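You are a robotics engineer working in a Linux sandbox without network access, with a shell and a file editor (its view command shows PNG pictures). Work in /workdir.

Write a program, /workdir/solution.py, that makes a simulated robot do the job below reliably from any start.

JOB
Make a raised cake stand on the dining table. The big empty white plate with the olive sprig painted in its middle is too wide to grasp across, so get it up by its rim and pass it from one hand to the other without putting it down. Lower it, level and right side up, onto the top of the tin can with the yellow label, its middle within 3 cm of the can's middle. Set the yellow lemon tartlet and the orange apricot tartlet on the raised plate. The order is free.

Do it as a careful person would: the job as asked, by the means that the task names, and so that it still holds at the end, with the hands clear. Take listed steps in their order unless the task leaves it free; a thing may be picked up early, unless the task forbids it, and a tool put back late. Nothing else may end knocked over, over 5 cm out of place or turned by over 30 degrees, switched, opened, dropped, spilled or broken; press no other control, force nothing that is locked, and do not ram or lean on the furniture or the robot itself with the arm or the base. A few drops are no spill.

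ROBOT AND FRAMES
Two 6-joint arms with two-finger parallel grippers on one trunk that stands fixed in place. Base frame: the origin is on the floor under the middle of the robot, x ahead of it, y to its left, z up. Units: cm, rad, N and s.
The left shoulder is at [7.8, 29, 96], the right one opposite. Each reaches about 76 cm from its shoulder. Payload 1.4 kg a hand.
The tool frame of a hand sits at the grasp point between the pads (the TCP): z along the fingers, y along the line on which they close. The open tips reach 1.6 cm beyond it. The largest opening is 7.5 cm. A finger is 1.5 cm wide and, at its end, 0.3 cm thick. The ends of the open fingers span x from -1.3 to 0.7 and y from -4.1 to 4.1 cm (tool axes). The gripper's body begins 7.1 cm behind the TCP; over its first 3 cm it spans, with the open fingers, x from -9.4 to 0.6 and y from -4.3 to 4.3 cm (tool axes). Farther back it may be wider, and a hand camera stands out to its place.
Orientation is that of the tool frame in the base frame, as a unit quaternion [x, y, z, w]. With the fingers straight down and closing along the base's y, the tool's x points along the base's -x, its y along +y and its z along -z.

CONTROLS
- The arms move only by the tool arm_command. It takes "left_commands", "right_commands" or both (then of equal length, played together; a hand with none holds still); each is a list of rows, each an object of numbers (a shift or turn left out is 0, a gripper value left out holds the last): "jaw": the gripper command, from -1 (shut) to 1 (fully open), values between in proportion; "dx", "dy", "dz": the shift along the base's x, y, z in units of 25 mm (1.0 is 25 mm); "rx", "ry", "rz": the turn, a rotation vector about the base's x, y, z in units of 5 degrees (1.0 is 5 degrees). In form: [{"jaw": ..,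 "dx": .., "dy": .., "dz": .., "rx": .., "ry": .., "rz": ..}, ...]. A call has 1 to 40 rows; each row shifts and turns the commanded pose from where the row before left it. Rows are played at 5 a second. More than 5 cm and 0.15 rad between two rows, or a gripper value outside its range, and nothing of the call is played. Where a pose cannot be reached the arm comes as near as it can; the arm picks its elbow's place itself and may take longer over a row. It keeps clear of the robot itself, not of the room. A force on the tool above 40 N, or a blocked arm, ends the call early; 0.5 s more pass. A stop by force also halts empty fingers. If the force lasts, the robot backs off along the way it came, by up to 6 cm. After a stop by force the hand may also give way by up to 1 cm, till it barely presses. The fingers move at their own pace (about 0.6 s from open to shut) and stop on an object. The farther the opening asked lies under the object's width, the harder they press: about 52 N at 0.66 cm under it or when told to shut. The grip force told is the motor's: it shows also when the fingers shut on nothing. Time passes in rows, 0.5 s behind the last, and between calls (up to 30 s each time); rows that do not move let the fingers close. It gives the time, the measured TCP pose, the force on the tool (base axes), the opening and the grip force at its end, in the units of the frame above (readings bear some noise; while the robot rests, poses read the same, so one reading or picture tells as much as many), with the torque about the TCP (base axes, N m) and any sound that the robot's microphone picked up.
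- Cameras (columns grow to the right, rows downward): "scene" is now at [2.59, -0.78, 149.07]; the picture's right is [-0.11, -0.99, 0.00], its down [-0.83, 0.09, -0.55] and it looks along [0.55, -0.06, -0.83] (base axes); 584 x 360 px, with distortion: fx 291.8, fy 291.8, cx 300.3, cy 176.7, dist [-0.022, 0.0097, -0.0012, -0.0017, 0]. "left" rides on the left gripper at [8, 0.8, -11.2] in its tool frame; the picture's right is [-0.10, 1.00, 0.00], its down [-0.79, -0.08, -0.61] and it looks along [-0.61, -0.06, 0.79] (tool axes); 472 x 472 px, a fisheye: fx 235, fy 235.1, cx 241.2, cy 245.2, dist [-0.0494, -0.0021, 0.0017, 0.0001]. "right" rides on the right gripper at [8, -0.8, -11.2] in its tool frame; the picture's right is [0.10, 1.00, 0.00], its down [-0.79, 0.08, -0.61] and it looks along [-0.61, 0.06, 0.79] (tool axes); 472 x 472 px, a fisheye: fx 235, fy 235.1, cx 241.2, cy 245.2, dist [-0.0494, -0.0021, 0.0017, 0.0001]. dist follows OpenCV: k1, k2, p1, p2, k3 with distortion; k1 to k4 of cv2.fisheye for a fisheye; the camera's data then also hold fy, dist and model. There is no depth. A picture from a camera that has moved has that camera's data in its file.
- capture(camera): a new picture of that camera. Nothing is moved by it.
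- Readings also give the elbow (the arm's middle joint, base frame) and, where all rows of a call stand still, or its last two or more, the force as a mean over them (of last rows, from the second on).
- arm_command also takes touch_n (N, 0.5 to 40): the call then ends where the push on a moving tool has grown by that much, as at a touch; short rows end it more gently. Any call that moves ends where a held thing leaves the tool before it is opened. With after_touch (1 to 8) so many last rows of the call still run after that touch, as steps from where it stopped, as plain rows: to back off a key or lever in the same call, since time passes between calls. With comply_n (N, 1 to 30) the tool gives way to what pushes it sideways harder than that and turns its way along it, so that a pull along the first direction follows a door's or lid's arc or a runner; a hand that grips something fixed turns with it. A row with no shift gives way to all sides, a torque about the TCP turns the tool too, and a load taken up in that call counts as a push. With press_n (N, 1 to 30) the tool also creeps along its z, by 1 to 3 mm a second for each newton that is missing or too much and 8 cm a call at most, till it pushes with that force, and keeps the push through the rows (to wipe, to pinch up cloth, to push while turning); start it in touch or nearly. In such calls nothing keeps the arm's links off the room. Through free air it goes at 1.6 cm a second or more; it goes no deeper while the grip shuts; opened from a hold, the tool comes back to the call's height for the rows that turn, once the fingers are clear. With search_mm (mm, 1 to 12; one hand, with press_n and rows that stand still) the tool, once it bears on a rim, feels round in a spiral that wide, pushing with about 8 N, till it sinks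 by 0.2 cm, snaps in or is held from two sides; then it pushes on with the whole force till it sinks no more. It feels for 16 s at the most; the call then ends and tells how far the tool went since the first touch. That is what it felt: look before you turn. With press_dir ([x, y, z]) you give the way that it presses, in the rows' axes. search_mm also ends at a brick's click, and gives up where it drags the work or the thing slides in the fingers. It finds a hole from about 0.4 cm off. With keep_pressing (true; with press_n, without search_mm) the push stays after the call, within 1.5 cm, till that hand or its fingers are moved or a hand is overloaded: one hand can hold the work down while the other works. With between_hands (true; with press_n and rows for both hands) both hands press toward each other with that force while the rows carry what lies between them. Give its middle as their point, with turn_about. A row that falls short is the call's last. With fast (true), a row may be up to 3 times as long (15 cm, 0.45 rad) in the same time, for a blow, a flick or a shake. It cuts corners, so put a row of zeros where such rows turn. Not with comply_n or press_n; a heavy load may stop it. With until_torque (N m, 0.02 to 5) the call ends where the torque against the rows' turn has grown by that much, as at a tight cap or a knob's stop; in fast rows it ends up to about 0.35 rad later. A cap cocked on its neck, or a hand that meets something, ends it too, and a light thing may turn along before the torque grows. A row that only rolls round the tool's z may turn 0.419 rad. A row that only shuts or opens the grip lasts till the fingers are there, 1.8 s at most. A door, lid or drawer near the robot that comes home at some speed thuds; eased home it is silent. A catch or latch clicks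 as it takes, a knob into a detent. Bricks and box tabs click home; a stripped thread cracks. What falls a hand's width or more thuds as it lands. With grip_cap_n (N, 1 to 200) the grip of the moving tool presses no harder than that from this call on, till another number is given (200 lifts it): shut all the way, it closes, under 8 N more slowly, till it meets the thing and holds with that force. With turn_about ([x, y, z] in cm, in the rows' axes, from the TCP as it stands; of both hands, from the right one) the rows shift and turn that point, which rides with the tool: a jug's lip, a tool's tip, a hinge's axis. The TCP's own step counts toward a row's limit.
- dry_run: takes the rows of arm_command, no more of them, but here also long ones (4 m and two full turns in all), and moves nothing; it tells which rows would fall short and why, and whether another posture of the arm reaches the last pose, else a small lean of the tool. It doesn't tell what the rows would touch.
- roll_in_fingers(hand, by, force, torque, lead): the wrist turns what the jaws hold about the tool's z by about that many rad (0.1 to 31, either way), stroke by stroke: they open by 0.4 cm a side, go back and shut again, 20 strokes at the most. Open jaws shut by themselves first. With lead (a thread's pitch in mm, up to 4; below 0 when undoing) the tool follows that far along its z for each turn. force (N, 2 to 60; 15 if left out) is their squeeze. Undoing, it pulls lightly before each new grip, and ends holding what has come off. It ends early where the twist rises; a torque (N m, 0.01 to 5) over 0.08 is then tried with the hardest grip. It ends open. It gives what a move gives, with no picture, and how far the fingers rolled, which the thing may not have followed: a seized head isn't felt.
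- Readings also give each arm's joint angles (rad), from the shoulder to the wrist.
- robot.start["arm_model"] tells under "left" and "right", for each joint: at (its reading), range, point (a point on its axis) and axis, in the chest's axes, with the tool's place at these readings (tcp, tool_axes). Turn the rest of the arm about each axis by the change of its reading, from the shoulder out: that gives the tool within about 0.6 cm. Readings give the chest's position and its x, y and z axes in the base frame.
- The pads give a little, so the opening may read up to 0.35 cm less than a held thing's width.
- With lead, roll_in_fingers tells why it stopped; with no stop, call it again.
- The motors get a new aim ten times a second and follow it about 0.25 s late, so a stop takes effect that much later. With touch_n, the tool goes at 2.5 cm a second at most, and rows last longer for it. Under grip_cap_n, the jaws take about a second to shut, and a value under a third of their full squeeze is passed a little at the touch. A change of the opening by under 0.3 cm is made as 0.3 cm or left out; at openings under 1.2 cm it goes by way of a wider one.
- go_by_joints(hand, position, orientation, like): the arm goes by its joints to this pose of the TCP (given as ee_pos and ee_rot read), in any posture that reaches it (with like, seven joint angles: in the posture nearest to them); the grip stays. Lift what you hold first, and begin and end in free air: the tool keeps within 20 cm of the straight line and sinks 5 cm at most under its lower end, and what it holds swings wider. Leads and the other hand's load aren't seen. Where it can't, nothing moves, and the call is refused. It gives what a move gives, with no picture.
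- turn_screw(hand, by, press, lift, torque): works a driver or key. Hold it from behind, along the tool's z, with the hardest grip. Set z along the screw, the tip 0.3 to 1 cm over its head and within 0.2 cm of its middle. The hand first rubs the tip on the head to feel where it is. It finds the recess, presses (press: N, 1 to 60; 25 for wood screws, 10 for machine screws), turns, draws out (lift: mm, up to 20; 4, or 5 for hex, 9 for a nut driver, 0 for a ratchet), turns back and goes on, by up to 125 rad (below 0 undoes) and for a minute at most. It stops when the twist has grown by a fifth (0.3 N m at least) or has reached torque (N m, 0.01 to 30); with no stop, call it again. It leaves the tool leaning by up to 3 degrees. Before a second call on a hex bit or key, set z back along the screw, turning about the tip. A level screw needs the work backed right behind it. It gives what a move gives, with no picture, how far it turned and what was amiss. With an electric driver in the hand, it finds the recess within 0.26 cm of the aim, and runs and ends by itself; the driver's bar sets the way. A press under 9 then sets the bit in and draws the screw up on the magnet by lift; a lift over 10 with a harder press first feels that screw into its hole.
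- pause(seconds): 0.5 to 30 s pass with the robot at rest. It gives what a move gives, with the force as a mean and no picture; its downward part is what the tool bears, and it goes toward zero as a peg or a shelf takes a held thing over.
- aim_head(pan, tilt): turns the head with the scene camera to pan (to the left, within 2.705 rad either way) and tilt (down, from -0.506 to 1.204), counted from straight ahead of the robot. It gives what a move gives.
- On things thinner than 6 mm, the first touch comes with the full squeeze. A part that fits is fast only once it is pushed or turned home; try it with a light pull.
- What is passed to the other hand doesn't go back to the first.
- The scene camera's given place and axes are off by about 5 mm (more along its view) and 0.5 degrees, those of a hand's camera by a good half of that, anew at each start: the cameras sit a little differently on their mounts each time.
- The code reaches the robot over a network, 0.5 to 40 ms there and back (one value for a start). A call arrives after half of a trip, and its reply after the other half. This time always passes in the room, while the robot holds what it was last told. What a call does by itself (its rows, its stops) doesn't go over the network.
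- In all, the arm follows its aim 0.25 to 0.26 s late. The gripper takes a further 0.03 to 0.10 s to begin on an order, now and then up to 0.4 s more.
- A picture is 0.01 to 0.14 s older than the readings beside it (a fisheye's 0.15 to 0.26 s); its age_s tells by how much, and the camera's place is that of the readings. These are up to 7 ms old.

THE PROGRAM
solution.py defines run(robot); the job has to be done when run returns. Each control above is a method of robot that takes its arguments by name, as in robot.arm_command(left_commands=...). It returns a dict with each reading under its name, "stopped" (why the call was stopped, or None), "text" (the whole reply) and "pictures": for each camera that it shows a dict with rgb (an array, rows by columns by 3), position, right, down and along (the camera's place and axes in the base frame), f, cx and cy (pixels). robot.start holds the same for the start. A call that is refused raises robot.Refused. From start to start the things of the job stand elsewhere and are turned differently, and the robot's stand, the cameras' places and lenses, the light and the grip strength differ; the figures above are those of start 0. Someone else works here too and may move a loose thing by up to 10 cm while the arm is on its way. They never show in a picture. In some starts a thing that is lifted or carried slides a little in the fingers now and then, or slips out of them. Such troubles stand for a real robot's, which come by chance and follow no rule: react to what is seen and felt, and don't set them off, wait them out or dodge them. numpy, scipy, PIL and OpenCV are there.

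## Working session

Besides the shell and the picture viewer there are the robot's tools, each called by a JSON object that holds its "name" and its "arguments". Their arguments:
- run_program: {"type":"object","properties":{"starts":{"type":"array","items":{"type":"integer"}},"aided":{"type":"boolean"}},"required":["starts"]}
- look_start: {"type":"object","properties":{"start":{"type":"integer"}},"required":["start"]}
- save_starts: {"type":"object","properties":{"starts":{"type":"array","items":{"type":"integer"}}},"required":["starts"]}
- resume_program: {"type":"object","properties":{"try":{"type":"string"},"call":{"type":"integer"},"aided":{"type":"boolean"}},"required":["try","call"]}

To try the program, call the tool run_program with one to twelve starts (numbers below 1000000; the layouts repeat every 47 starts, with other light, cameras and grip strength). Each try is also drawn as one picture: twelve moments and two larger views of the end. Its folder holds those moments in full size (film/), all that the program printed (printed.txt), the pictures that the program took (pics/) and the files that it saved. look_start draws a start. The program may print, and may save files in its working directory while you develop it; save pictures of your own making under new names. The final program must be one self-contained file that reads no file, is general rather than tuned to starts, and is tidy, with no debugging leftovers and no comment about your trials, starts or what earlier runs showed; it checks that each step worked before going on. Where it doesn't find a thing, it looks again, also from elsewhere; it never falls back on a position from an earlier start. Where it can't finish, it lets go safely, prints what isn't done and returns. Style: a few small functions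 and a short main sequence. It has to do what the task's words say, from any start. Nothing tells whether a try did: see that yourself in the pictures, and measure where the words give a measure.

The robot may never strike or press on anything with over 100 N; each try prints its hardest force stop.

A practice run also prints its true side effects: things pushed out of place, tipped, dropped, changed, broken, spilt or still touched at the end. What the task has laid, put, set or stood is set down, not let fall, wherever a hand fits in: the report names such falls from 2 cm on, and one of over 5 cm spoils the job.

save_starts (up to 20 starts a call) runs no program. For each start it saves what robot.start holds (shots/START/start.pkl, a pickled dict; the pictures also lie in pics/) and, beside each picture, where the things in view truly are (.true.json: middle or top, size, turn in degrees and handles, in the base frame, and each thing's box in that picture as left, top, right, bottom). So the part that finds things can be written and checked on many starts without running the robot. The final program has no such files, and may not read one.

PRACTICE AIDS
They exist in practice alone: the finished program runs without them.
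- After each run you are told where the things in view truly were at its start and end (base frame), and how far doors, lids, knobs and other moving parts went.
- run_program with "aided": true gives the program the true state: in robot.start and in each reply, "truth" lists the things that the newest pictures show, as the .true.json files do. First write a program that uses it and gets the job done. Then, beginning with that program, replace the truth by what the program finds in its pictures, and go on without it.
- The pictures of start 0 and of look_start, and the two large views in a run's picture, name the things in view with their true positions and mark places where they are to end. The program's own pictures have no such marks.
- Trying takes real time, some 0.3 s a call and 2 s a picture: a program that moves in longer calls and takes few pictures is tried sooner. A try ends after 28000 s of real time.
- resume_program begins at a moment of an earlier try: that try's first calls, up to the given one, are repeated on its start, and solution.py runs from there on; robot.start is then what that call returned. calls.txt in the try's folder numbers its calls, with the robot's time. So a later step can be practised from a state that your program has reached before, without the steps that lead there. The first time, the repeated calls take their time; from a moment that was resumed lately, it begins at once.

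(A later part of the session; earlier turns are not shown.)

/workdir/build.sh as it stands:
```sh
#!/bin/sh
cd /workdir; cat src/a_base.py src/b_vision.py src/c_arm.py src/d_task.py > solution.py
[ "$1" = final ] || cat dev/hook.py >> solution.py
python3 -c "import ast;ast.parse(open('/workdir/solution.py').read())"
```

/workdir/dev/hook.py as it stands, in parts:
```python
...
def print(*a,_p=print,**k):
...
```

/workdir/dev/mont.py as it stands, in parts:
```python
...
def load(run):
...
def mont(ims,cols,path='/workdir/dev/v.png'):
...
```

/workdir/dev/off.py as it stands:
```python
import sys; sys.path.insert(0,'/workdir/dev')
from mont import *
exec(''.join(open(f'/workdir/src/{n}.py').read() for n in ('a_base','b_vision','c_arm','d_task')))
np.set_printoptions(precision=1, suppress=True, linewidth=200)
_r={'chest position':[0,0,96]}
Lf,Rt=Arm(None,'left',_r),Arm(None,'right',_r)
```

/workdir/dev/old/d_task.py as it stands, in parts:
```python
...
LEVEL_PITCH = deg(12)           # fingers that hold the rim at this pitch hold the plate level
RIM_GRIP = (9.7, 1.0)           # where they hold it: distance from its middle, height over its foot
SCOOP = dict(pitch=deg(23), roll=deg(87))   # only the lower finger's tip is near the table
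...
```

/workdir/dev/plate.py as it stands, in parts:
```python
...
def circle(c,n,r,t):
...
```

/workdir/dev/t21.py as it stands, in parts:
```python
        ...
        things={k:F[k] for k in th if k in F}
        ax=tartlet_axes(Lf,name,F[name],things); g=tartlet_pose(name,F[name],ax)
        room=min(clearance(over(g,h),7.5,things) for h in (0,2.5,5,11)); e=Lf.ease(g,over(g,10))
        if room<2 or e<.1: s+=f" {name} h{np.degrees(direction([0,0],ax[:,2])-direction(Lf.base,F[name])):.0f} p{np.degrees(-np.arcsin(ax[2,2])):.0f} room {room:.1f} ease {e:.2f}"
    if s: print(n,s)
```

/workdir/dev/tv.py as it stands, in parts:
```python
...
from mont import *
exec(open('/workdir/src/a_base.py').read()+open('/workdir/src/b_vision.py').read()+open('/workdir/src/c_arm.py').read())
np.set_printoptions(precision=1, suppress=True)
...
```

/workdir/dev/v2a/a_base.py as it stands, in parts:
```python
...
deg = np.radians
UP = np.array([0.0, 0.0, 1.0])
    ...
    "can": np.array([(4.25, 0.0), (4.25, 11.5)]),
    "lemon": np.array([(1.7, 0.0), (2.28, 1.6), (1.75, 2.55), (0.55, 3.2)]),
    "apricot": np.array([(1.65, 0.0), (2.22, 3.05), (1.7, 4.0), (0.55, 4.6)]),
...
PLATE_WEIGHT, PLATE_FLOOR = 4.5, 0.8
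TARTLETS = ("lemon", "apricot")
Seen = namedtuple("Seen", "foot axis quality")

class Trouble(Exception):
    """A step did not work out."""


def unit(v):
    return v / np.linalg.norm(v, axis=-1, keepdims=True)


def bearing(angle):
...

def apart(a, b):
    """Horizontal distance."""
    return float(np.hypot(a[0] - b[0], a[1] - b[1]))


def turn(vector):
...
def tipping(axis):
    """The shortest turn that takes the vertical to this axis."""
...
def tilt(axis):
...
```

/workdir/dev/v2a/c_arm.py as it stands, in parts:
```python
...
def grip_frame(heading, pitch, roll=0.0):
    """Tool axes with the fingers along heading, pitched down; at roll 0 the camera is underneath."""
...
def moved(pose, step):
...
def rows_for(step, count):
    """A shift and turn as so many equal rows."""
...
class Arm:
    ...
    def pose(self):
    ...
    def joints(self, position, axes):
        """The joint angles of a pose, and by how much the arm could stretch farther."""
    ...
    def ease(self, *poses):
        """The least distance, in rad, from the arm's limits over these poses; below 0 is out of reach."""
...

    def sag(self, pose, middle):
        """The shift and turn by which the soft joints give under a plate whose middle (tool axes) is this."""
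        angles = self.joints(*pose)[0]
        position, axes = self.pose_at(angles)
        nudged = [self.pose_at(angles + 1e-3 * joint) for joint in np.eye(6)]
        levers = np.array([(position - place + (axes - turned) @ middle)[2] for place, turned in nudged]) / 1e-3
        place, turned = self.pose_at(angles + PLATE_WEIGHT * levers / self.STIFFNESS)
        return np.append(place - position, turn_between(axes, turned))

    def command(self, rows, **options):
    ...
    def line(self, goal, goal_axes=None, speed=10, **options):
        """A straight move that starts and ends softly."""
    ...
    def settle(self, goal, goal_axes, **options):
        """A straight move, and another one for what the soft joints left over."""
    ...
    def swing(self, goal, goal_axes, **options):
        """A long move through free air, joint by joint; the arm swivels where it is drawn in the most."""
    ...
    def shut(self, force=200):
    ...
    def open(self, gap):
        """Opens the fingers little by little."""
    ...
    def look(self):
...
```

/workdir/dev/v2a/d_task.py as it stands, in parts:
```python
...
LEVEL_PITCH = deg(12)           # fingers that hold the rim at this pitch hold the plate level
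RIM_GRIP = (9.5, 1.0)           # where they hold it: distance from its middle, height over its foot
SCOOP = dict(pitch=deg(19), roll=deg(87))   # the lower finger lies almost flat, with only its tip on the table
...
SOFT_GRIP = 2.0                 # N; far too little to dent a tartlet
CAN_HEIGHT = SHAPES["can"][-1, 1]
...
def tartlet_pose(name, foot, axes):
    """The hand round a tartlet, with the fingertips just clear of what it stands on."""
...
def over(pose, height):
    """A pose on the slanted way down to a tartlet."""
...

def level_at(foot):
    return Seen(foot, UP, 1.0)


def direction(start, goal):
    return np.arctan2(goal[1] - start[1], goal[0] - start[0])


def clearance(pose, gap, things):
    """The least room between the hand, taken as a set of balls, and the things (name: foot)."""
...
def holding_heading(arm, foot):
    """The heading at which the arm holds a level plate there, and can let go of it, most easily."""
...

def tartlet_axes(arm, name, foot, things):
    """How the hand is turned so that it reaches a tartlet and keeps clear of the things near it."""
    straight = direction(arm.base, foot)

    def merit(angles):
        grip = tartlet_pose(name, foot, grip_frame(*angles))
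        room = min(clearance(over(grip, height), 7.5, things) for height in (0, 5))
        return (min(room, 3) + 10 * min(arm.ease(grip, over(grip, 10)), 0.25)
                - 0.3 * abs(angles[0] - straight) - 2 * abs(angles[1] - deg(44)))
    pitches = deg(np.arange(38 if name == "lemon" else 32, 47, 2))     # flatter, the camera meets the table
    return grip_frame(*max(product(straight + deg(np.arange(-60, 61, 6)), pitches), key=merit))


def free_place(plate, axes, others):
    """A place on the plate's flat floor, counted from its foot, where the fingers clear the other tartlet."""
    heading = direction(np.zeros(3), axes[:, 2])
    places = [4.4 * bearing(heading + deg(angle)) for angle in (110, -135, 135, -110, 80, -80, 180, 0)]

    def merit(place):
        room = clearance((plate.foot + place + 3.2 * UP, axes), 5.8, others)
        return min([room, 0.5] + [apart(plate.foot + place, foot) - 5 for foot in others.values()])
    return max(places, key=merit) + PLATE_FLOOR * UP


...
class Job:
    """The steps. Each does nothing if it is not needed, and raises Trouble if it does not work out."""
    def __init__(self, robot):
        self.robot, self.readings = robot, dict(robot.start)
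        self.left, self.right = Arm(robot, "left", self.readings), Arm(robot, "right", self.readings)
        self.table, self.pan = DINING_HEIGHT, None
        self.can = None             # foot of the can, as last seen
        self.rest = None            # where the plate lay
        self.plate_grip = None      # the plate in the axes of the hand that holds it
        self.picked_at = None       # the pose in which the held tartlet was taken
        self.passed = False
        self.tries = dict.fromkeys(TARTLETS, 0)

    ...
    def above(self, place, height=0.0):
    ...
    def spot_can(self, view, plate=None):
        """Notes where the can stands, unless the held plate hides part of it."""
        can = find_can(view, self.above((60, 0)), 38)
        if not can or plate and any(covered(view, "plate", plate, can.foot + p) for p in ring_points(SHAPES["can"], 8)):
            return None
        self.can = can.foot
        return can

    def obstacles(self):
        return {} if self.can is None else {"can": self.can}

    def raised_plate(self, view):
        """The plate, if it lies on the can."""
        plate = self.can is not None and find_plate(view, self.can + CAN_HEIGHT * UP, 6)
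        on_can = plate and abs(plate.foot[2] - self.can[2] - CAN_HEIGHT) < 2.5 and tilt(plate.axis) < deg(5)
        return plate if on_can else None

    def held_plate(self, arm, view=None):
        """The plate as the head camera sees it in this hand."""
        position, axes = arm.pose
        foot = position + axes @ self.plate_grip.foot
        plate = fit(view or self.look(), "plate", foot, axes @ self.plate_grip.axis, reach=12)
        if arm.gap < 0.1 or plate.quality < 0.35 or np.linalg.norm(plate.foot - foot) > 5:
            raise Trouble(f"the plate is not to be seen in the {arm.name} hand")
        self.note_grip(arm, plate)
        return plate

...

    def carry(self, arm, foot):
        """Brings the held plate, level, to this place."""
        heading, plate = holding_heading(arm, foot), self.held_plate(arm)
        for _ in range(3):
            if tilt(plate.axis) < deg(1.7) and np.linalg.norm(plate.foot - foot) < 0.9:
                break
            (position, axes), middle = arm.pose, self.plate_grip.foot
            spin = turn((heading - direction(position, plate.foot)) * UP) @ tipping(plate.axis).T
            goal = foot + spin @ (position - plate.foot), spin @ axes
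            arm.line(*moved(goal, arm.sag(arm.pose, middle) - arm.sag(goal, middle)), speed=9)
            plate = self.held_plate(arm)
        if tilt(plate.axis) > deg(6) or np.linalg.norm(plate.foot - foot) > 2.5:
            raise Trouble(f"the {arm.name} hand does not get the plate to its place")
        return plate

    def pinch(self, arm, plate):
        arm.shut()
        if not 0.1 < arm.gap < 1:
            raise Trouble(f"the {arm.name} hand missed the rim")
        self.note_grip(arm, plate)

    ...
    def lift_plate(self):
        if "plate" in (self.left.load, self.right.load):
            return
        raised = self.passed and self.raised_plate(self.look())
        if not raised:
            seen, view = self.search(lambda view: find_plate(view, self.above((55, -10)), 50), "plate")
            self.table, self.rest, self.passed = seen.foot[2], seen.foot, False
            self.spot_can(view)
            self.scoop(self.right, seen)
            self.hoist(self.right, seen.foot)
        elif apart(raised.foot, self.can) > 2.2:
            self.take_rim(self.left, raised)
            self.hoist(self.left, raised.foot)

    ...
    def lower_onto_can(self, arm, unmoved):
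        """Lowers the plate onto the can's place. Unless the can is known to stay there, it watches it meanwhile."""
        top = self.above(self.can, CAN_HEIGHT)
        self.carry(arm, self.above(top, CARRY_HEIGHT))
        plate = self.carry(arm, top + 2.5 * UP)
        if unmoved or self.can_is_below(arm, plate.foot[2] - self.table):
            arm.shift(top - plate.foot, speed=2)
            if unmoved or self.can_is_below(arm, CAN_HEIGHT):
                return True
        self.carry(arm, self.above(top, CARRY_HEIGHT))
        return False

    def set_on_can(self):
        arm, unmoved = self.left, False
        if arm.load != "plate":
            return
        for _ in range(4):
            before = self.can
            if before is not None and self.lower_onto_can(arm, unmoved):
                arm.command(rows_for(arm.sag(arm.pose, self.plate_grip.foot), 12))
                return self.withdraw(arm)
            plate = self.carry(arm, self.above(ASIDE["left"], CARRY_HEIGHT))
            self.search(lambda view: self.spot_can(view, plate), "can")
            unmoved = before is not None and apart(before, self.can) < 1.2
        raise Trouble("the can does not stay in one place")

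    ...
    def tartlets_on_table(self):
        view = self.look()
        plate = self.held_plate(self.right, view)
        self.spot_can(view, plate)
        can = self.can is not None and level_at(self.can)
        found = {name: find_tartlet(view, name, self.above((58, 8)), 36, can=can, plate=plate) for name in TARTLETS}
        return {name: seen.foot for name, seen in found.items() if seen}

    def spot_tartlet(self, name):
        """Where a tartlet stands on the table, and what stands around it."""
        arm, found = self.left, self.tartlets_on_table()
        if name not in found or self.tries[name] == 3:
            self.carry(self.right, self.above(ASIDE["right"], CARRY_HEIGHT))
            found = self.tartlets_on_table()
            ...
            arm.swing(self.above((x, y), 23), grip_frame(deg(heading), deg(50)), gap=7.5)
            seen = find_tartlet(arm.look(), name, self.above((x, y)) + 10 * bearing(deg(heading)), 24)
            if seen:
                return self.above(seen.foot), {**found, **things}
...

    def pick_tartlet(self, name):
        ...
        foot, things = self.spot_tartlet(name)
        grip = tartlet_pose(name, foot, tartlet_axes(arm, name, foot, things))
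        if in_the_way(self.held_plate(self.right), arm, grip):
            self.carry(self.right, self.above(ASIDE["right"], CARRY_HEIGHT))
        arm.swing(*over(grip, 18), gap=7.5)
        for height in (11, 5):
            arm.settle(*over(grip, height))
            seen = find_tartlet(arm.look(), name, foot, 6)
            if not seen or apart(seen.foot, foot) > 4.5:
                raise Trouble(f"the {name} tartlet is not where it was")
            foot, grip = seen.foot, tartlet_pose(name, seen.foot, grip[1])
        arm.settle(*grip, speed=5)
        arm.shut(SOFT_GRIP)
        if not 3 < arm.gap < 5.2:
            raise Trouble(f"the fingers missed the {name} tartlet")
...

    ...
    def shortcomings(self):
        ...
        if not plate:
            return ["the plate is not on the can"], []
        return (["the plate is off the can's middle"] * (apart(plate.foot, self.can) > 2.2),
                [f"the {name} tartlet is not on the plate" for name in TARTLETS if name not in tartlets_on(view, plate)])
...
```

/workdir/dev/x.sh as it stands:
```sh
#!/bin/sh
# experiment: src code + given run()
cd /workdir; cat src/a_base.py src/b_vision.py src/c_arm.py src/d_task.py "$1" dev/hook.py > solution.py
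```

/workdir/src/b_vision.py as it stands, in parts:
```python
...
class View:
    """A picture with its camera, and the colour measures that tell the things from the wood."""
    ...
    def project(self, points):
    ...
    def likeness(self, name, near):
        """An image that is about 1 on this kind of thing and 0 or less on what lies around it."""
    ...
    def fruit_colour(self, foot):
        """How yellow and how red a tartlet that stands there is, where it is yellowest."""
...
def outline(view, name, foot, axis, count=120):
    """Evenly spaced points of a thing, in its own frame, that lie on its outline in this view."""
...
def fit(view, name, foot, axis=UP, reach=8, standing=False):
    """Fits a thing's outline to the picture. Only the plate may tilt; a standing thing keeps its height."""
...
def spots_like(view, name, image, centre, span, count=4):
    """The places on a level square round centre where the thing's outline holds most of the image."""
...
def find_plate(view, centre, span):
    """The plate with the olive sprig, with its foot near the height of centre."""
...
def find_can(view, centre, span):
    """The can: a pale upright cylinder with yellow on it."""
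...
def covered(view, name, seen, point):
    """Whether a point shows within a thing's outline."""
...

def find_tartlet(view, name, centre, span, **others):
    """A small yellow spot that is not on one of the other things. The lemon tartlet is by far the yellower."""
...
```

{"name": "resume_program", "arguments": {"try": "023_start0", "call": 36}}

```text
start 0: the program ran to its end; ended at 90 s after 20 calls; force stops 0; side effects: lemon tartlet is still touched; dinner plate is still touched; picture: runs/028_start0/film.png
truly, at the start (base frame, cm): dinner plate middle [52.2, -34.7, 77.4], turned -82.0 degrees; can of fruit middle [62.4, -13.1, 82.2], turned 16.0 degrees; lemon tartlet middle [47.2, 20.0, 78.1], turned -136.0 degrees; apricot tartlet middle [70.9, 23.1, 78.8], turned -56.0 degrees
truly, at the end (base frame, cm): dinner plate middle [51.6, -35.2, 91.4], turned -94.0 degrees; can of fruit middle [62.4, -13.1, 82.2], turned 16.0 degrees; lemon tartlet middle [47.2, 20.0, 78.1], turned -136.0 degrees; apricot tartlet middle [70.9, 23.1, 78.8], turned -56.0 degrees; wire napkin holder middle [78.0, 39.5, 81.1], turned 166.0 degrees; white napkin middle [78.0, 39.5, 77.8], its own corners [[87.3, 45.0, 77.7], [86.7, 45.2, 77.8], [86.7, 44.7, 77.9], [86.8, 44.5, 78.0]], 27% lying open; flower jug middle [90.1, 24.6, 86.6], turned 130.0 degrees
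4.6 (4.54, 1.3) 4.61 0.0
4.5 (4.54, 1.3) 4.54 0.7
4.4 (4.54, 1.3) 4.46 2.9
4.3 (4.43, 4.1) 4.39 5.4
uncaught the left arm stopped in row 5 (left hand): the held thing left the tool; the commanded pose is now the measured one
```

```bash
cd /workdir && cat > dev/x2.py <<'E'

def run(robot):
    job=Job(robot); arm=job.left
    arm.command([{"jaw": -1}]*10, grip_cap_n=200); print(arm.gap,job.readings['left_grip_force'])
    arm.open(7.5); print(job.readings['text'][-200:])
    arm.line(*over(arm.pose,5))
    arm.look()
E
dev/x.sh dev/x2.py
```

```text
(no output)
```

{"name": "resume_program", "arguments": {"try": "023_start0", "call": 36, "aided": true}}

```text
start 0: the program ran to its end; ended at 59 s after 4 calls; force stops 0; side effects: lemon tartlet broken; dinner plate is still touched; picture: runs/029_start0/film.png
truly, at the start (base frame, cm): dinner plate middle [52.2, -34.7, 77.4], turned -82.0 degrees; can of fruit middle [62.4, -13.1, 82.2], turned 16.0 degrees; lemon tartlet middle [47.2, 20.0, 78.1], turned -136.0 degrees; apricot tartlet middle [70.9, 23.1, 78.8], turned -56.0 degrees
truly, at the end (base frame, cm): dinner plate middle [52.0, -34.7, 94.5], turned -92.0 degrees; can of fruit middle [62.4, -13.1, 82.2], turned 16.0 degrees; lemon tartlet middle [47.3, 20.0, 78.1], turned -135.0 degrees; apricot tartlet middle [70.9, 23.1, 78.8], turned -56.0 degrees; wire napkin holder middle [78.0, 39.5, 81.1], turned 166.0 degrees; white napkin middle [78.0, 39.5, 77.8], its own corners [[87.3, 45.0, 77.7], [86.7, 45.2, 77.8], [86.7, 44.7, 77.9], [86.8, 44.5, 78.0]], 27% lying open
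3.28 42.6
joints allow a turn about the tool's z of: [2.094, -2.094]
chest position: [0.01, -0.0, 96.0]
chest axes: [[1.0, 0.0, -0.0001], [0.0, 1.0, 0.0001], [0.0001, -0.0001, 1.0]]
head pan, tilt: [0.0, 0.948]
```

```bash
cd /workdir
python3 - <<'E'
p='src/a_base.py'; s=open(p).read()
s=s.replace('''    "lemon": np.array([(1.7, 0.0), (2.28, 1.6), (1.75, 2.55), (0.55, 3.2)]),''','''    "lemon": np.array([(1.55, 1.65), (1.85, 2.1), (1.45, 2.7), (0.5, 3.15)]),      # its fruit; the crust is too pale''')
s=s.replace('''class Trouble(Exception):''','''class Trouble(Exception):''').replace('''def unit(v):''','''def level_at(foot):
    return Seen(foot, UP, 1.0)


def unit(v):''')
s=s.replace('''def apart(a, b):''','''def direction(start, goal):
    return np.arctan2(goal[1] - start[1], goal[0] - start[0])


def apart(a, b):''')
open(p,'w').write(s)

p='src/b_vision.py'; s=open(p).read()
s=s[:s.index('def find_tartlet(')]+'''def kind_of_tartlet(view, foot, least_lemon):
    """The lemon tartlet is by far the yellower."""
    yellow, red = view.fruit_colour(foot)
    return "lemon" if yellow - red > least_lemon else "apricot"


def find_tartlet(view, name, centre, span, **others):
    """A small spot of the tartlet's colour that is not on one of the other things."""
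    spots = [foot for foot, score in spots_like(view, name, view.yellow, centre, span, count=8) if score > 0.135
             and not any(covered(view, *other, foot + 2 * UP) for other in others.items() if other[1])]
    found = map(level_at, spots)
    if view.fisheye:
        found = sorted((fit(view, name, foot, reach=12) for foot in [centre] + spots), key=lambda seen: -seen.quality)
    return next((seen for seen in found if seen.quality > 0.45 and abs(seen.foot[2] - centre[2]) < 3.5
                 and kind_of_tartlet(view, seen.foot, 0.4 if view.fisheye else 0.5) == name), None)


def tartlets_on(view, plate):
    """The feet of the tartlets that stand on the plate, by name."""
    spots = spots_like(view, "apricot", view.yellow, plate.foot + PLATE_FLOOR * UP, 10, count=3)
    feet = [foot for foot, score in spots if score > 0.12 and apart(foot, plate.foot) < 10]
    return dict(zip(TARTLETS if len(feet) != 1 else [kind_of_tartlet(view, feet[0], 0.4)], feet))
'''
open(p,'w').write(s)

p='src/d_task.py'; s=open(p).read()
s=s.replace('''def level_at(foot):
    return Seen(foot, UP, 1.0)


def direction(start, goal):
    return np.arctan2(goal[1] - start[1], goal[0] - start[0])


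''','')
open(p,'w').write(s)
E
cat > dev/t23.py <<'E'
from off import *
import time
D=[o for o in pickle.load(open('/workdir/dev/tset.pkl','rb')) if '016_start3' not in o['id'] and '018' not in o['id']]
rng=np.random.default_rng(0); out={}; t0=time.time()
for o in D:
    v=View(o['pic']); r0=np.linalg.norm(o['foot']+2*UP-v.place); ray=unit(o['foot']+2*UP-v.place)
    for k in range(2):
        c=o['foot']+[.3,-.2,.6]+rng.normal(size=3)*([.5,.3,.3] if r0<18 else [1,.8,.6])
        e=find_tartlet(v,o['name'],c,6)
        if not e or np.linalg.norm(e.foot-o['foot'])>2.6: print(o['id'],o['name'],round(r0),e and (e.foot-o['foot'],e.quality))
        else: out.setdefault((o['name'],r0<18),[]).append(((e.foot-o['foot'])@ray,e.quality))
    other='lemon' if o['name']=='apricot' else 'apricot'
    e=find_tartlet(v,other,o['foot']+[.3,-.2,.6],6)
    if e and apart(e.foot,o['T'][other[:3]])>3: print('   false',other,o['id'],e.foot-o['foot'],e.quality)
for k,v in out.items(): v=np.array(v); print(k,len(v),v[:,0].mean().round(2),v[:,0].std().round(2),v[:,1].min().round(2))
print((time.time()-t0)/len(D)/3)
E
python3 dev/t23.py; cat dev/tv.py
```

```text
016_start8:23 lemon 36 (array([-2.3,  1. ,  1.2]), np.float64(0.875))
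016_start8:23 lemon 36 (array([-2.3,  1. ,  1.2]), np.float64(0.875))
023_start19:28 apricot 17 None
024_start27:12 lemon 22 None
024_start27:26 lemon 16 (array([ 1.6,  0.3, -2.2]), np.float64(0.8))
024_start27:26 lemon 16 (array([ 1.6,  0.3, -2.2]), np.float64(0.7833333333333333))
024_start27:36 apricot 27 (array([-1.7,  1.6, -1.3]), np.float64(0.7666666666666667))
024_start27:36 apricot 27 (array([-1.7,  1.6, -1.3]), np.float64(0.7833333333333333))
024_start27:42 apricot 28 (array([-1.8,  1.6, -1.9]), np.float64(0.675))
024_start27:42 apricot 28 (array([-1.8,  1.6, -1.9]), np.float64(0.6583333333333333))
024_start27:59 apricot 28 (array([-1.8,  1.9, -1.8]), np.float64(0.7833333333333333))
024_start27:59 apricot 28 (array([-1.9,  1.9, -1.7]), np.float64(0.7916666666666666))
024_start27:65 apricot 28 (array([-2.1,  1.5, -1.2]), np.float64(0.7833333333333333))
024_start27:65 apricot 28 (array([-2.1,  1.5, -1.2]), np.float64(0.8))
024_start28:25 apricot 16 None
024_start28:25 apricot 16 None
024_start29:14 apricot 33 (array([ 2.6, -0.4,  0.8]), np.float64(0.7666666666666667))
024_start29:14 apricot 33 (array([ 2.6, -0.4,  0.8]), np.float64(0.7833333333333333))
024_start45:13 lemon 23 (array([ 0.9,  0.5, -2.7]), np.float64(0.8416666666666667))
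024_start45:13 lemon 23 (array([ 0.9,  0.5, -2.7]), np.float64(0.85))
024_start45:24 apricot 24 None
('lemon', np.False_) 77 -0.0 0.73 0.58
('lemon', np.True_) 42 0.04 0.61 0.59
('apricot', np.False_) 55 0.06 0.58 0.54
('apricot', np.True_) 37 0.22 0.5 0.52
0.18340015890954553
import sys,time; sys.path.insert(0,'/workdir/dev')
from mont import *
exec(open('/workdir/src/a_base.py').read()+open('/workdir/src/b_vision.py').read()+open('/workdir/src/c_arm.py').read())
np.set_printoptions(precision=1, suppress=True)
def feet(truth):
    return {t['name'][:3]:np.array(t['centre'])-[0,0,t['size'][2]/2] for t in truth if 'size' in t}
KEY={'lemon':'lem','apricot':'apr','can':'can','plate':'din'}
def err(s,k,T): return 'NONE' if s is None else (f'{s.foot-T[k]} q{s.quality:.2f}' if k in T else '?')
def survey(pic,T,tag):
    t0=time.time(); v=View(pic); out=f'{tag:>4}'
    p=find_plate(v,np.array([55,-10,76.]),50); out+=' P'+err(p,'din',T)
    if p is None: print(out); return
    mid=np.array([60,5,p.foot[2]]); c=find_can(v,mid,40); out+=' C'+err(c,'can',T)
    for n in TARTLETS:
        s=find_tartlet(v,n,mid,40,can=c); out+=f' {n[0].upper()}'+err(s,KEY[n],T)
    print(out.replace('  ',' '))
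if __name__=='__main__':
  for f in sorted(glob.glob('/workdir/runs/009_*/shots.pkl')):
    S=pickle.load(open(f,'rb')); T=feet([t for s in S for t in s['truth']])
    survey(S[0]['pic'],T,f.split('start')[1].split('/')[0])
    print('     hand can',' '.join(err(find_can(View(s['pic']),T['can']+[1,1,0],12),'can',T) for s in S[1:] if 'far' in s['tag']))
```

```bash
cd /workdir && sed -i 's/abs(seen.foot\[2\] - centre\[2\]) < 3.5/abs(seen.foot[2] - centre[2]) < 6/' src/b_vision.py && cat > dev/t24.py <<'E'
from off import *
D={o['id']:o for o in pickle.load(open('/workdir/dev/tset.pkl','rb'))}
ims=[]
for i in sys.argv[1:]:
    o=D[i]; v=View(o['pic']); c=o['foot']+[.3,-.2,.6]; name=o['name']
    sp=spots_like(v,name,v.yellow,c,6,8); print(i,[(f-o['foot'],round(float(s),2)) for f,s in sp])
    for f in [c]+[sp[0][0]]:
        e=fit(v,name,f,reach=12); print('   ',e.foot-o['foot'],e.quality,v.fruit_colour(e.foot))
        im=np.repeat((np.clip(v.likeness(name,e.foot)*.5+.25,0,1)*255).astype(np.uint8)[...,None],3,2).copy()
        for ft,col in ((f,(0,255,0)),(e.foot,(255,0,0))):
            for p in v.project(outline(v,name,ft,UP,40)+ft): cv2.circle(im,tuple(map(int,np.round(p))),0,col,-1)
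        ims.append(cv2.resize(im[40:240,140:340],(400,400)))
    ims.append(cv2.resize(o['pic']['rgb'][40:240,140:340],(400,400)))
mont(ims,3)
E
python3 dev/t24.py 023_start19:28 024_start28:25
```

```text
023_start19:28 [(array([-0.1,  0.2,  0.6]), 0.18), (array([-4.1,  3.4,  0.6]), 0.16), (array([ 4.7, -1.4,  0.6]), 0.12), (array([-1.7, -5.4,  0.6]), -0.01), (array([-5.7, -6.2,  0.6]), -0.03), (array([2.3, 5. , 0.6]), -0.04), (array([6.3, 5.8, 0.6]), -0.05)]
    [ 0.2  0.3 -1. ] 0.6833333333333333 (np.float32(0.36328447), np.float32(0.43559963))
    [ 0.2  0.3 -1. ] 0.6916666666666667 (np.float32(0.36372358), np.float32(0.4357482))
024_start28:25 [(array([ 4.7, -1.4,  0.6]), 0.26), (array([1.5, 0.2, 0.6]), 0.25), (array([-4.1,  1.8,  0.6]), 0.18), (array([-4.9, -5.4,  0.6]), 0.05), (array([6.3, 5. , 0.6]), 0.01)]
    [ 0.8 -0.3 -0.4] 0.44166666666666665 (np.float32(0.30913374), np.float32(0.40889204))
    [ 0.8 -0.3 -0.4] 0.43333333333333335 (np.float32(0.3092198), np.float32(0.4089016))
```

View /workdir/dev/v.png

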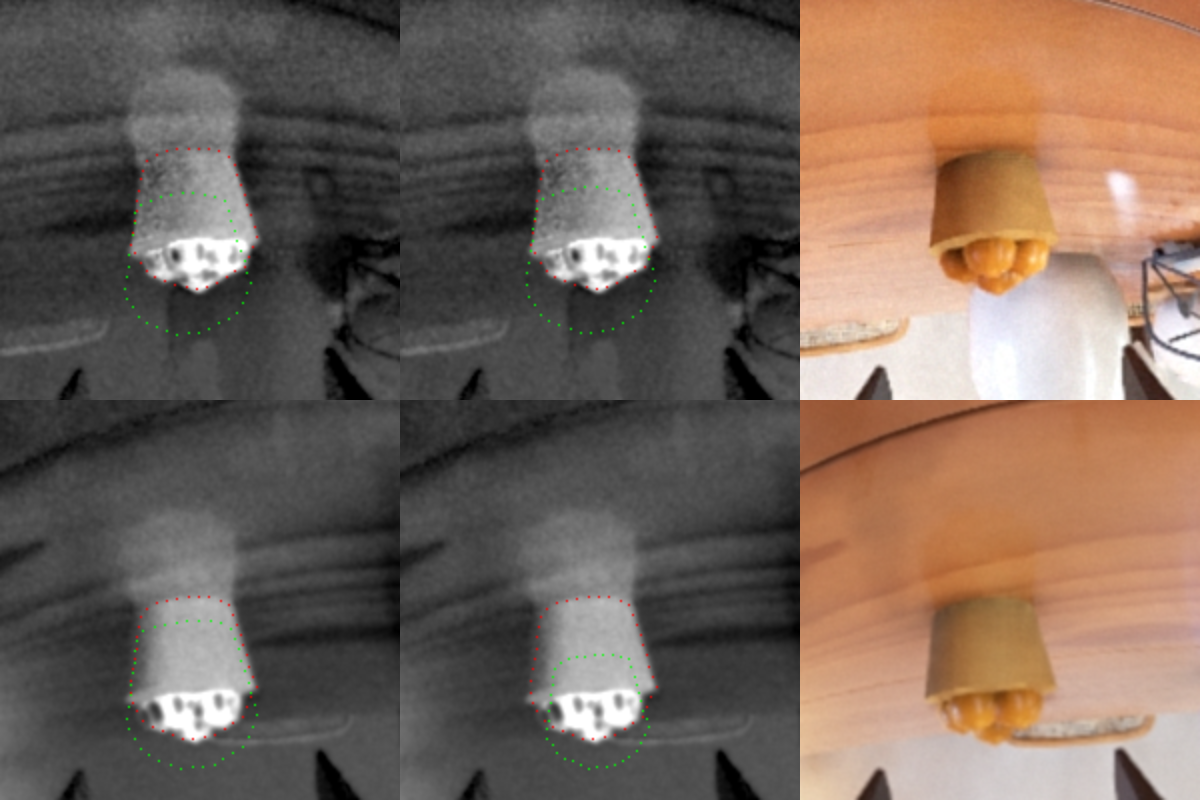

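```bash
cd /workdir && python3 - <<'E'
p='src/b_vision.py'; s=open(p).read()
s=s.replace("seen.quality > 0.45 and abs","seen.quality > 0.35 and abs").replace("fit(view, name, foot, reach=12) for foot in [centre]","fit(view, name, foot, reach=15) for foot in [centre]")
open(p,'w').write(s)

p='src/c_arm.py'; s=open(p).read()
s=s.replace('''    def sag(self, pose, middle):''','''    def within_reach(self, pose):
        """The pose, drawn in as far as the stretched arm needs."""
        lacking = max(0.2 - self.joints(*pose)[1], 0)
        return pose[0] - lacking * bearing(direction(self.base, pose[0])), pose[1]

    def sag(self, pose, middle):''')
open(p,'w').write(s)

p='src/d_task.py'; s=open(p).read()
s=s.replace("RIM_GRIP = (9.5, 1.0) ","RIM_GRIP = (9.7, 1.0) ")
a=s.index('def tartlet_axes('); b=s.index('def free_place(')
s=s[:a]+'''def tartlet_grip(arm, name, foot, things):
    """The hand's pose and opening with which it reaches a tartlet and keeps clear of the things near it."""
    straight = direction(arm.base, foot)

    def merit(choice):
        heading, pitch, gap = choice
        grip = tartlet_pose(name, foot, grip_frame(heading, pitch))
        room = min(clearance(over(grip, height), gap, things) for height in (0, 5))
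        return (0.5 * min(room, 3) + 1.5 * min(room, 1) + 10 * min(arm.ease(grip, over(grip, 10)), 0.2) + 0.4 * gap
                - 0.3 * abs(heading - straight) - 2 * abs(pitch - deg(44)))
    pitches = deg(np.arange(38 if name == "lemon" else 32, 47, 2))     # flatter, the camera meets the table
    heading, pitch, gap = max(product(straight + deg(np.arange(-60, 61, 6)), pitches, (7.5, 6.3)), key=merit)
    return tartlet_pose(name, foot, grip_frame(heading, pitch)), gap


'''+s[b:]
s=s.replace('''        grip = tartlet_pose(name, foot, tartlet_axes(arm, name, foot, things))
        if in_the_way''','''        grip, gap = tartlet_grip(arm, name, foot, things)
        if in_the_way''')
s=s.replace('''        arm.swing(*over(grip, 18), gap=7.5)
        for height in (11, 5):
            arm.settle(*over(grip, height))
''','''        arm.swing(*arm.within_reach(over(grip, 18)), gap=gap)
        for height in (11, 5):
            arm.settle(*arm.within_reach(over(grip, height)))
''')
s=s.replace('''        arm.settle(*grip, speed=5)
        arm.shut(SOFT_GRIP)
''','''        if apart(grip[0], arm.within_reach(grip)[0]) > 1.6:
            raise Trouble(f"the {name} tartlet is out of reach")
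        arm.settle(*arm.within_reach(grip), speed=5)
        arm.shut(SOFT_GRIP)
''')
a=s.index('    def carry('); b=s.index('    def pinch(')
s=s[:a]+'''    def carry(self, arm, foot):
        """Brings the held plate to this place, in stages after each of which it is levelled anew."""
        heading, plate = holding_heading(arm, foot), self.held_plate(arm)
        stages = int(apart(plate.foot, foot) / 15) + 1
        for share in [*1 / np.arange(stages, 0, -1), 1, 1]:
            if tilt(plate.axis) < deg(1.7) and np.linalg.norm(plate.foot - foot) < 0.9:
                break
            (position, axes), middle = arm.pose, self.plate_grip.foot
            spin = turn(share * (heading - direction(position, plate.foot)) * UP) @ tipping(plate.axis).T
            goal = plate.foot + (foot - plate.foot) * [share, share, 1] + spin @ (position - plate.foot), spin @ axes
            arm.line(*moved(goal, arm.sag(arm.pose, middle) - arm.sag(goal, middle)), speed=9)
            plate = self.held_plate(arm)
        if tilt(plate.axis) > deg(6) or np.linalg.norm(plate.foot - foot) > 2.5:
            raise Trouble(f"the {arm.name} hand does not get the plate to its place")
        return plate

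'''+s[b:]
s=s.replace('''                arm.command(rows_for(arm.sag(arm.pose, self.plate_grip.foot), 12))
''','''                unloading = arm.sag(arm.pose, self.plate_grip.foot) * [0.4, 0.4, 1, 1, 1, 1]
                arm.command(rows_for(unloading, 12))
''')
a=s.index('    def raised_plate('); b=s.index('    def held_plate(')
s=s[:a]+'''    def raised_plate(self, view):
        """The plate, if it lies on the can. Its height then tells more exactly how far off the can stands."""
        plate = self.can is not None and find_plate(view, self.can + CAN_HEIGHT * UP, 6)
        if not plate or abs(plate.foot[2] - self.can[2] - CAN_HEIGHT) > 2.5 or tilt(plate.axis) > deg(5):
            return None
        sight = self.can + CAN_HEIGHT / 2 * UP - view.place
        self.can = self.can + sight * (plate.foot[2] - self.can[2] - CAN_HEIGHT) / sight[2]
        self.table = self.can[2]
        return plate

'''+s[b:]
open(p,'w').write(s)
E
python3 dev/t23.py | tail -8; sed -i 's/ax=tartlet_axes(Lf,name,F\[name\],things); g=tartlet_pose(name,F\[name\],ax)/g,gap=tartlet_grip(Lf,name,F[name],things); ax=g[1]/; s/clearance(over(g,h),7.5/clearance(over(g,h),gap/; s/if room<2 or e<.1/if room<2 or e<.1 or gap<7/; s/ease {e:.2f}"/ease {e:.2f} gap {gap}"/' dev/t21.py; python3 dev/t21.py
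cat > dev/t25.py <<'E'
from off import *
# scene detection of tartlets on table and on plate over all logged runs
n=0
for d in sorted(glob.glob('/workdir/runs/0*')):
    run=int(d.split('/')[-1][:3])
    if run not in map(int,sys.argv[1:]): continue
    S=pickle.load(open(d+'/shots.pkl','rb'))
    for i,s in enumerate(S):
        tag=s['tag'].split('<')[0]
        if s['cam']!='scene': continue
        T={t['name'][:3]:np.array(t['centre'])-[0,0,t['size'][2]/2] for t in s.get('truth') or [] if 'size' in t}
        fits=s.get('fits',[]); P=[Seen(*f[1]) for f in fits if f[0]=='plate']
        v=View(s['pic'])
        if 'tartlets_on_table' in tag or run==9 and i==0:
            C=find_can(v,np.array([60,0,77.2]),38) or ('can' in T and level_at(T['can']))
            for name in TARTLETS:
                e=find_tartlet(v,name,np.array([58,8,77.2]),36,can=C,plate=P and P[0]); t=T.get(name[:3]); n+=1
                on=t is not None and t[2]<77
                if bool(e)!=on or e and apart(e.foot,t)>2.5: print(d[-11:],i,name,e and e.foot,t)
        if ('serve' in tag or 'shortcom' in tag) and P:
            got=tartlets_on(v,P[0]); want=[k for k in TARTLETS if k[:3] in T and T[k[:3]][2]>85]; n+=1
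            if sorted(got)!=sorted(want): print(d[-11:],i,'plate',got,want)
print(n)
E
python3 dev/t25.py 9 16 23 24
```

```text
   false lemon 024_start33:24 [  4.7 -15.6  -3.8] 0.6166666666666667
024_start45:13 lemon 23 (array([ 0.9,  0.5, -2.7]), np.float64(0.85))
024_start45:13 lemon 23 (array([ 0.9,  0.5, -2.7]), np.float64(0.8333333333333334))
('lemon', np.False_) 78 0.02 0.75 0.6
('lemon', np.True_) 42 0.04 0.6 0.57
('apricot', np.False_) 56 0.1 0.6 0.54
('apricot', np.True_) 40 0.26 0.5 0.45
0.19693784878171725
9  lemon h36 p40 room 1.7 ease 0.22 gap 7.5
19  apricot h-12 p32 room 1.0 ease 0.15 gap 6.3
27  apricot h0 p32 room 4.2 ease -0.45 gap 7.5
28  apricot h0 p32 room 15.8 ease -0.02 gap 7.5
29  lemon h-42 p38 room 0.2 ease 0.18 gap 6.3
33  apricot h-6 p32 room 1.1 ease 0.03 gap 7.5
009_start29 0 lemon None [65.7  6.7 76.5]
024_start24 10 apricot [66.  33.6 77.2] [63.9 31.1 76.5]
024_start24 21 apricot [66.  32.8 77.2] [63.9 31.1 76.5]
024_start29 10 lemon None [65.7  6.7 76.5]
024_start29 13 lemon None [65.7  6.7 76.5]
024_start31 10 apricot None [58.8  4.3 76.5]
024_start31 15 apricot None [58.8  4.3 76.5]
024_start31 20 apricot None [58.8  4.3 76.5]
024_start31 37 apricot None [58.8  4.3 76.5]
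245
```

```bash
cd /workdir && python3 - <<'E'
import sys; sys.path.insert(0,'/workdir/dev')
from off import *
S=pickle.load(open('runs/024_start24/shots.pkl','rb')); s=S[21]; v=View(s['pic'])
print(spots_like(v,'apricot',v.yellow,np.array([58,8,77.2]),36,8)); print(v.place,[f for f in s['fits']][:2])
print([(t['name'],t.get('centre')) for t in s['truth']])
im=cv2.resize(s['pic']['rgb'],None,fx=2,fy=2)
for f,c in ((np.array([63.9,31.1,76.5]),(0,255,0)),(np.array([66,32.8,77.2]),(255,0,0))):
    for p in v.project(outline(v,'apricot',f,UP,20)+f): cv2.circle(im,tuple(map(int,np.round(p*2+.5))),0,c,-1)
mont([im],1)
E
```

```text
[(array([72.4, -3.2, 77.2]), np.float32(0.6389812)), (array([66. , 32.8, 77.2]), np.float32(0.21785429)), (array([87.6, 12.8, 77.2]), np.float32(0.21769863)), (array([36.4, 36. , 77.2]), np.float32(0.09913057)), (array([88.4,  4.8, 77.2]), np.float32(0.08082714)), (array([46.8,  4. , 77.2]), np.float32(0.072016545)), (array([ 45.2, -28. ,  77.2]), np.float32(0.06093423)), (array([22. , 42.4, 77.2]), np.float32(0.059146166))]
[  2.9   0.  149.4] [('plate', (array([52.2, -6.1, 95.9]), array([-0., -0.,  1.]), np.float64(0.9083333333333333)), (array([52.2, -6.1, 95.9]), array([-0., -0.,  1.])), {'reach': 12}), ('can', (array([80.8,  8.1, 78.3]), array([0., 0., 1.]), np.float64(0.675)), (array([82. ,  8.4, 78.3]),), {'reach': 5, 'standing': True})]
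[('dinner plate', [51.5, -7.3, 95.2]), ('can of fruit', [80.2, 6.8, 82.2]), ('lemon tartlet', [52.9, -3.4, 96.9]), ('apricot tartlet', [63.9, 31.1, 78.8])]
```

View /workdir/dev/v.png

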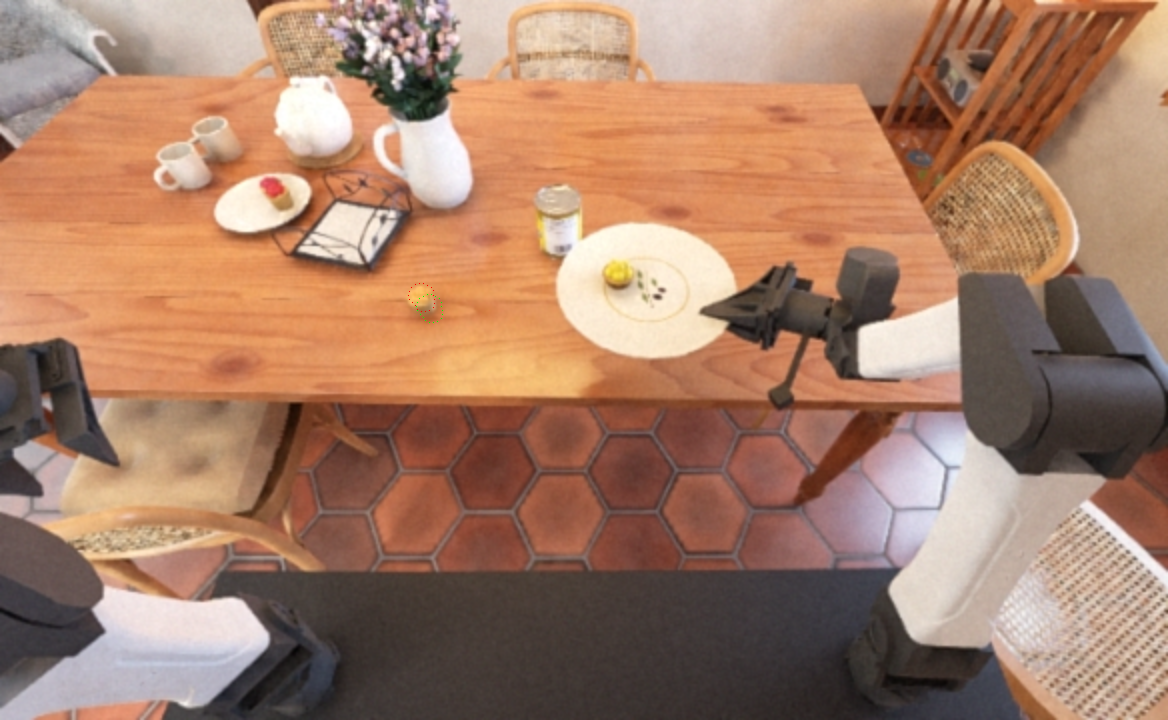

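```bash
cd /workdir && python3 - <<'E'
p='src/b_vision.py'; s=open(p).read()
s=s.replace('''    return next((seen for seen in found if seen.quality > 0.35 and abs(seen.foot[2] - centre[2]) < 6
''','''    return next((seen for seen in found if seen.quality > 0.35 and np.all(np.abs(seen.foot - centre) <= [span, span, 6])
''')
open(p,'w').write(s)
p='src/d_task.py'; s=open(p).read()
s=s.replace('''            seen = find_tartlet(arm.look(), name, self.above((x, y)) + 10 * bearing(deg(heading)), 24)
''','''            seen = find_tartlet(arm.look(), name, self.above((x, y)) + 10 * bearing(deg(heading)), 24, can=self.can)
''')
s=s.replace('''            seen = find_tartlet(arm.look(), name, foot, 6)
            if not seen or apart(seen.foot, foot) > 4.5:
''','''            seen = find_tartlet(arm.look(), name, foot, 4.8)
            if not seen:
''')
# self.can becomes a Seen
s=s.replace("self.can = None             # foot of the can, as last seen","self.can = None             # the can, as last seen")
s=s.replace("        self.can = can.foot\n        return can","        self.can = can\n        return can")
s=s.replace('''return {} if self.can is None else {"can": self.can}''','''return {"can": self.can.foot} if self.can else {}''')
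a=s.index('    def raised_plate('); b=s.index('    def held_plate(')
s=s[:a]+'''    def raised_plate(self, view):
        """The plate, if it lies on the can. Its height then tells more exactly how far off the can stands."""
        plate = self.can and find_plate(view, self.can.foot + CAN_HEIGHT * UP, 6)
        if not plate or abs(plate.foot[2] - self.can.foot[2] - CAN_HEIGHT) > 2.5 or tilt(plate.axis) > deg(5):
            return None
        self.table, sight = plate.foot[2] - CAN_HEIGHT, self.can.foot + CAN_HEIGHT / 2 * UP - view.place
        self.can = level_at(self.can.foot + sight * (self.table - self.can.foot[2]) / sight[2])
        return plate

'''+s[b:]
s=s.replace("elif apart(raised.foot, self.can) > 2.2:","elif apart(raised.foot, self.can.foot) > 2.2:")
s=s.replace("top = self.above(self.can, CAN_HEIGHT)","top = self.above(self.can.foot, CAN_HEIGHT)")
s=s.replace("if before is not None and self.lower_onto_can","if before and self.lower_onto_can")
s=s.replace("unmoved = before is not None and apart(before, self.can) < 1.2","unmoved = before and apart(before.foot, self.can.foot) < 1.2")
s=s.replace('''        can = self.can is not None and level_at(self.can)
        found = {name: find_tartlet(view, name, self.above((58, 8)), 36, can=can, plate=plate) for name in TARTLETS}''','''        found = {name: find_tartlet(view, name, self.above((58, 8)), 36, can=self.can, plate=plate) for name in TARTLETS}''')
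s=s.replace("(apart(plate.foot, self.can) > 2.2)","(apart(plate.foot, self.can.foot) > 2.2)")
open(p,'w').write(s)
E
grep -n "self.can" src/d_task.py; python3 dev/t23.py | grep -v "_start27\|lemon 36\|apricot 33"; ./build.sh
```

```text
114:        self.can = None             # the can, as last seen
146:        self.can = can
150:        return {"can": self.can.foot} if self.can else {}
154:        plate = self.can and find_plate(view, self.can.foot + CAN_HEIGHT * UP, 6)
155:        if not plate or abs(plate.foot[2] - self.can.foot[2] - CAN_HEIGHT) > 2.5 or tilt(plate.axis) > deg(5):
157:        self.table, sight = plate.foot[2] - CAN_HEIGHT, self.can.foot + CAN_HEIGHT / 2 * UP - view.place
158:        self.can = level_at(self.can.foot + sight * (self.table - self.can.foot[2]) / sight[2])
262:        elif apart(raised.foot, self.can.foot) > 2.2:
290:        top = self.above(self.can.foot, CAN_HEIGHT)
293:        if unmoved or self.can_is_below(arm, plate.foot[2] - self.table):
295:            if unmoved or self.can_is_below(arm, CAN_HEIGHT):
305:            before = self.can
312:            unmoved = before and apart(before.foot, self.can.foot) < 1.2
321:        found = {name: find_tartlet(view, name, self.above((58, 8)), 36, can=self.can, plate=plate) for name in TARTLETS}
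335:            seen = find_tartlet(arm.look(), name, self.above((x, y)) + 10 * bearing(deg(heading)), 24, can=self.can)
430:        return (["the plate is off the can's middle"] * (apart(plate.foot, self.can.foot) > 2.2),
   false apricot 023_start4:12 [ 4.9 -3.7  2. ] 0.44166666666666665
024_start45:13 lemon 23 (array([ 0.9,  0.5, -2.7]), np.float64(0.85))
024_start45:13 lemon 23 (array([ 0.9,  0.5, -2.7]), np.float64(0.8333333333333334))
('lemon', np.False_) 78 0.02 0.75 0.6
('lemon', np.True_) 42 0.04 0.6 0.57
('apricot', np.False_) 56 0.1 0.6 0.54
('apricot', np.True_) 40 0.26 0.5 0.45
0.19788370872366015
```

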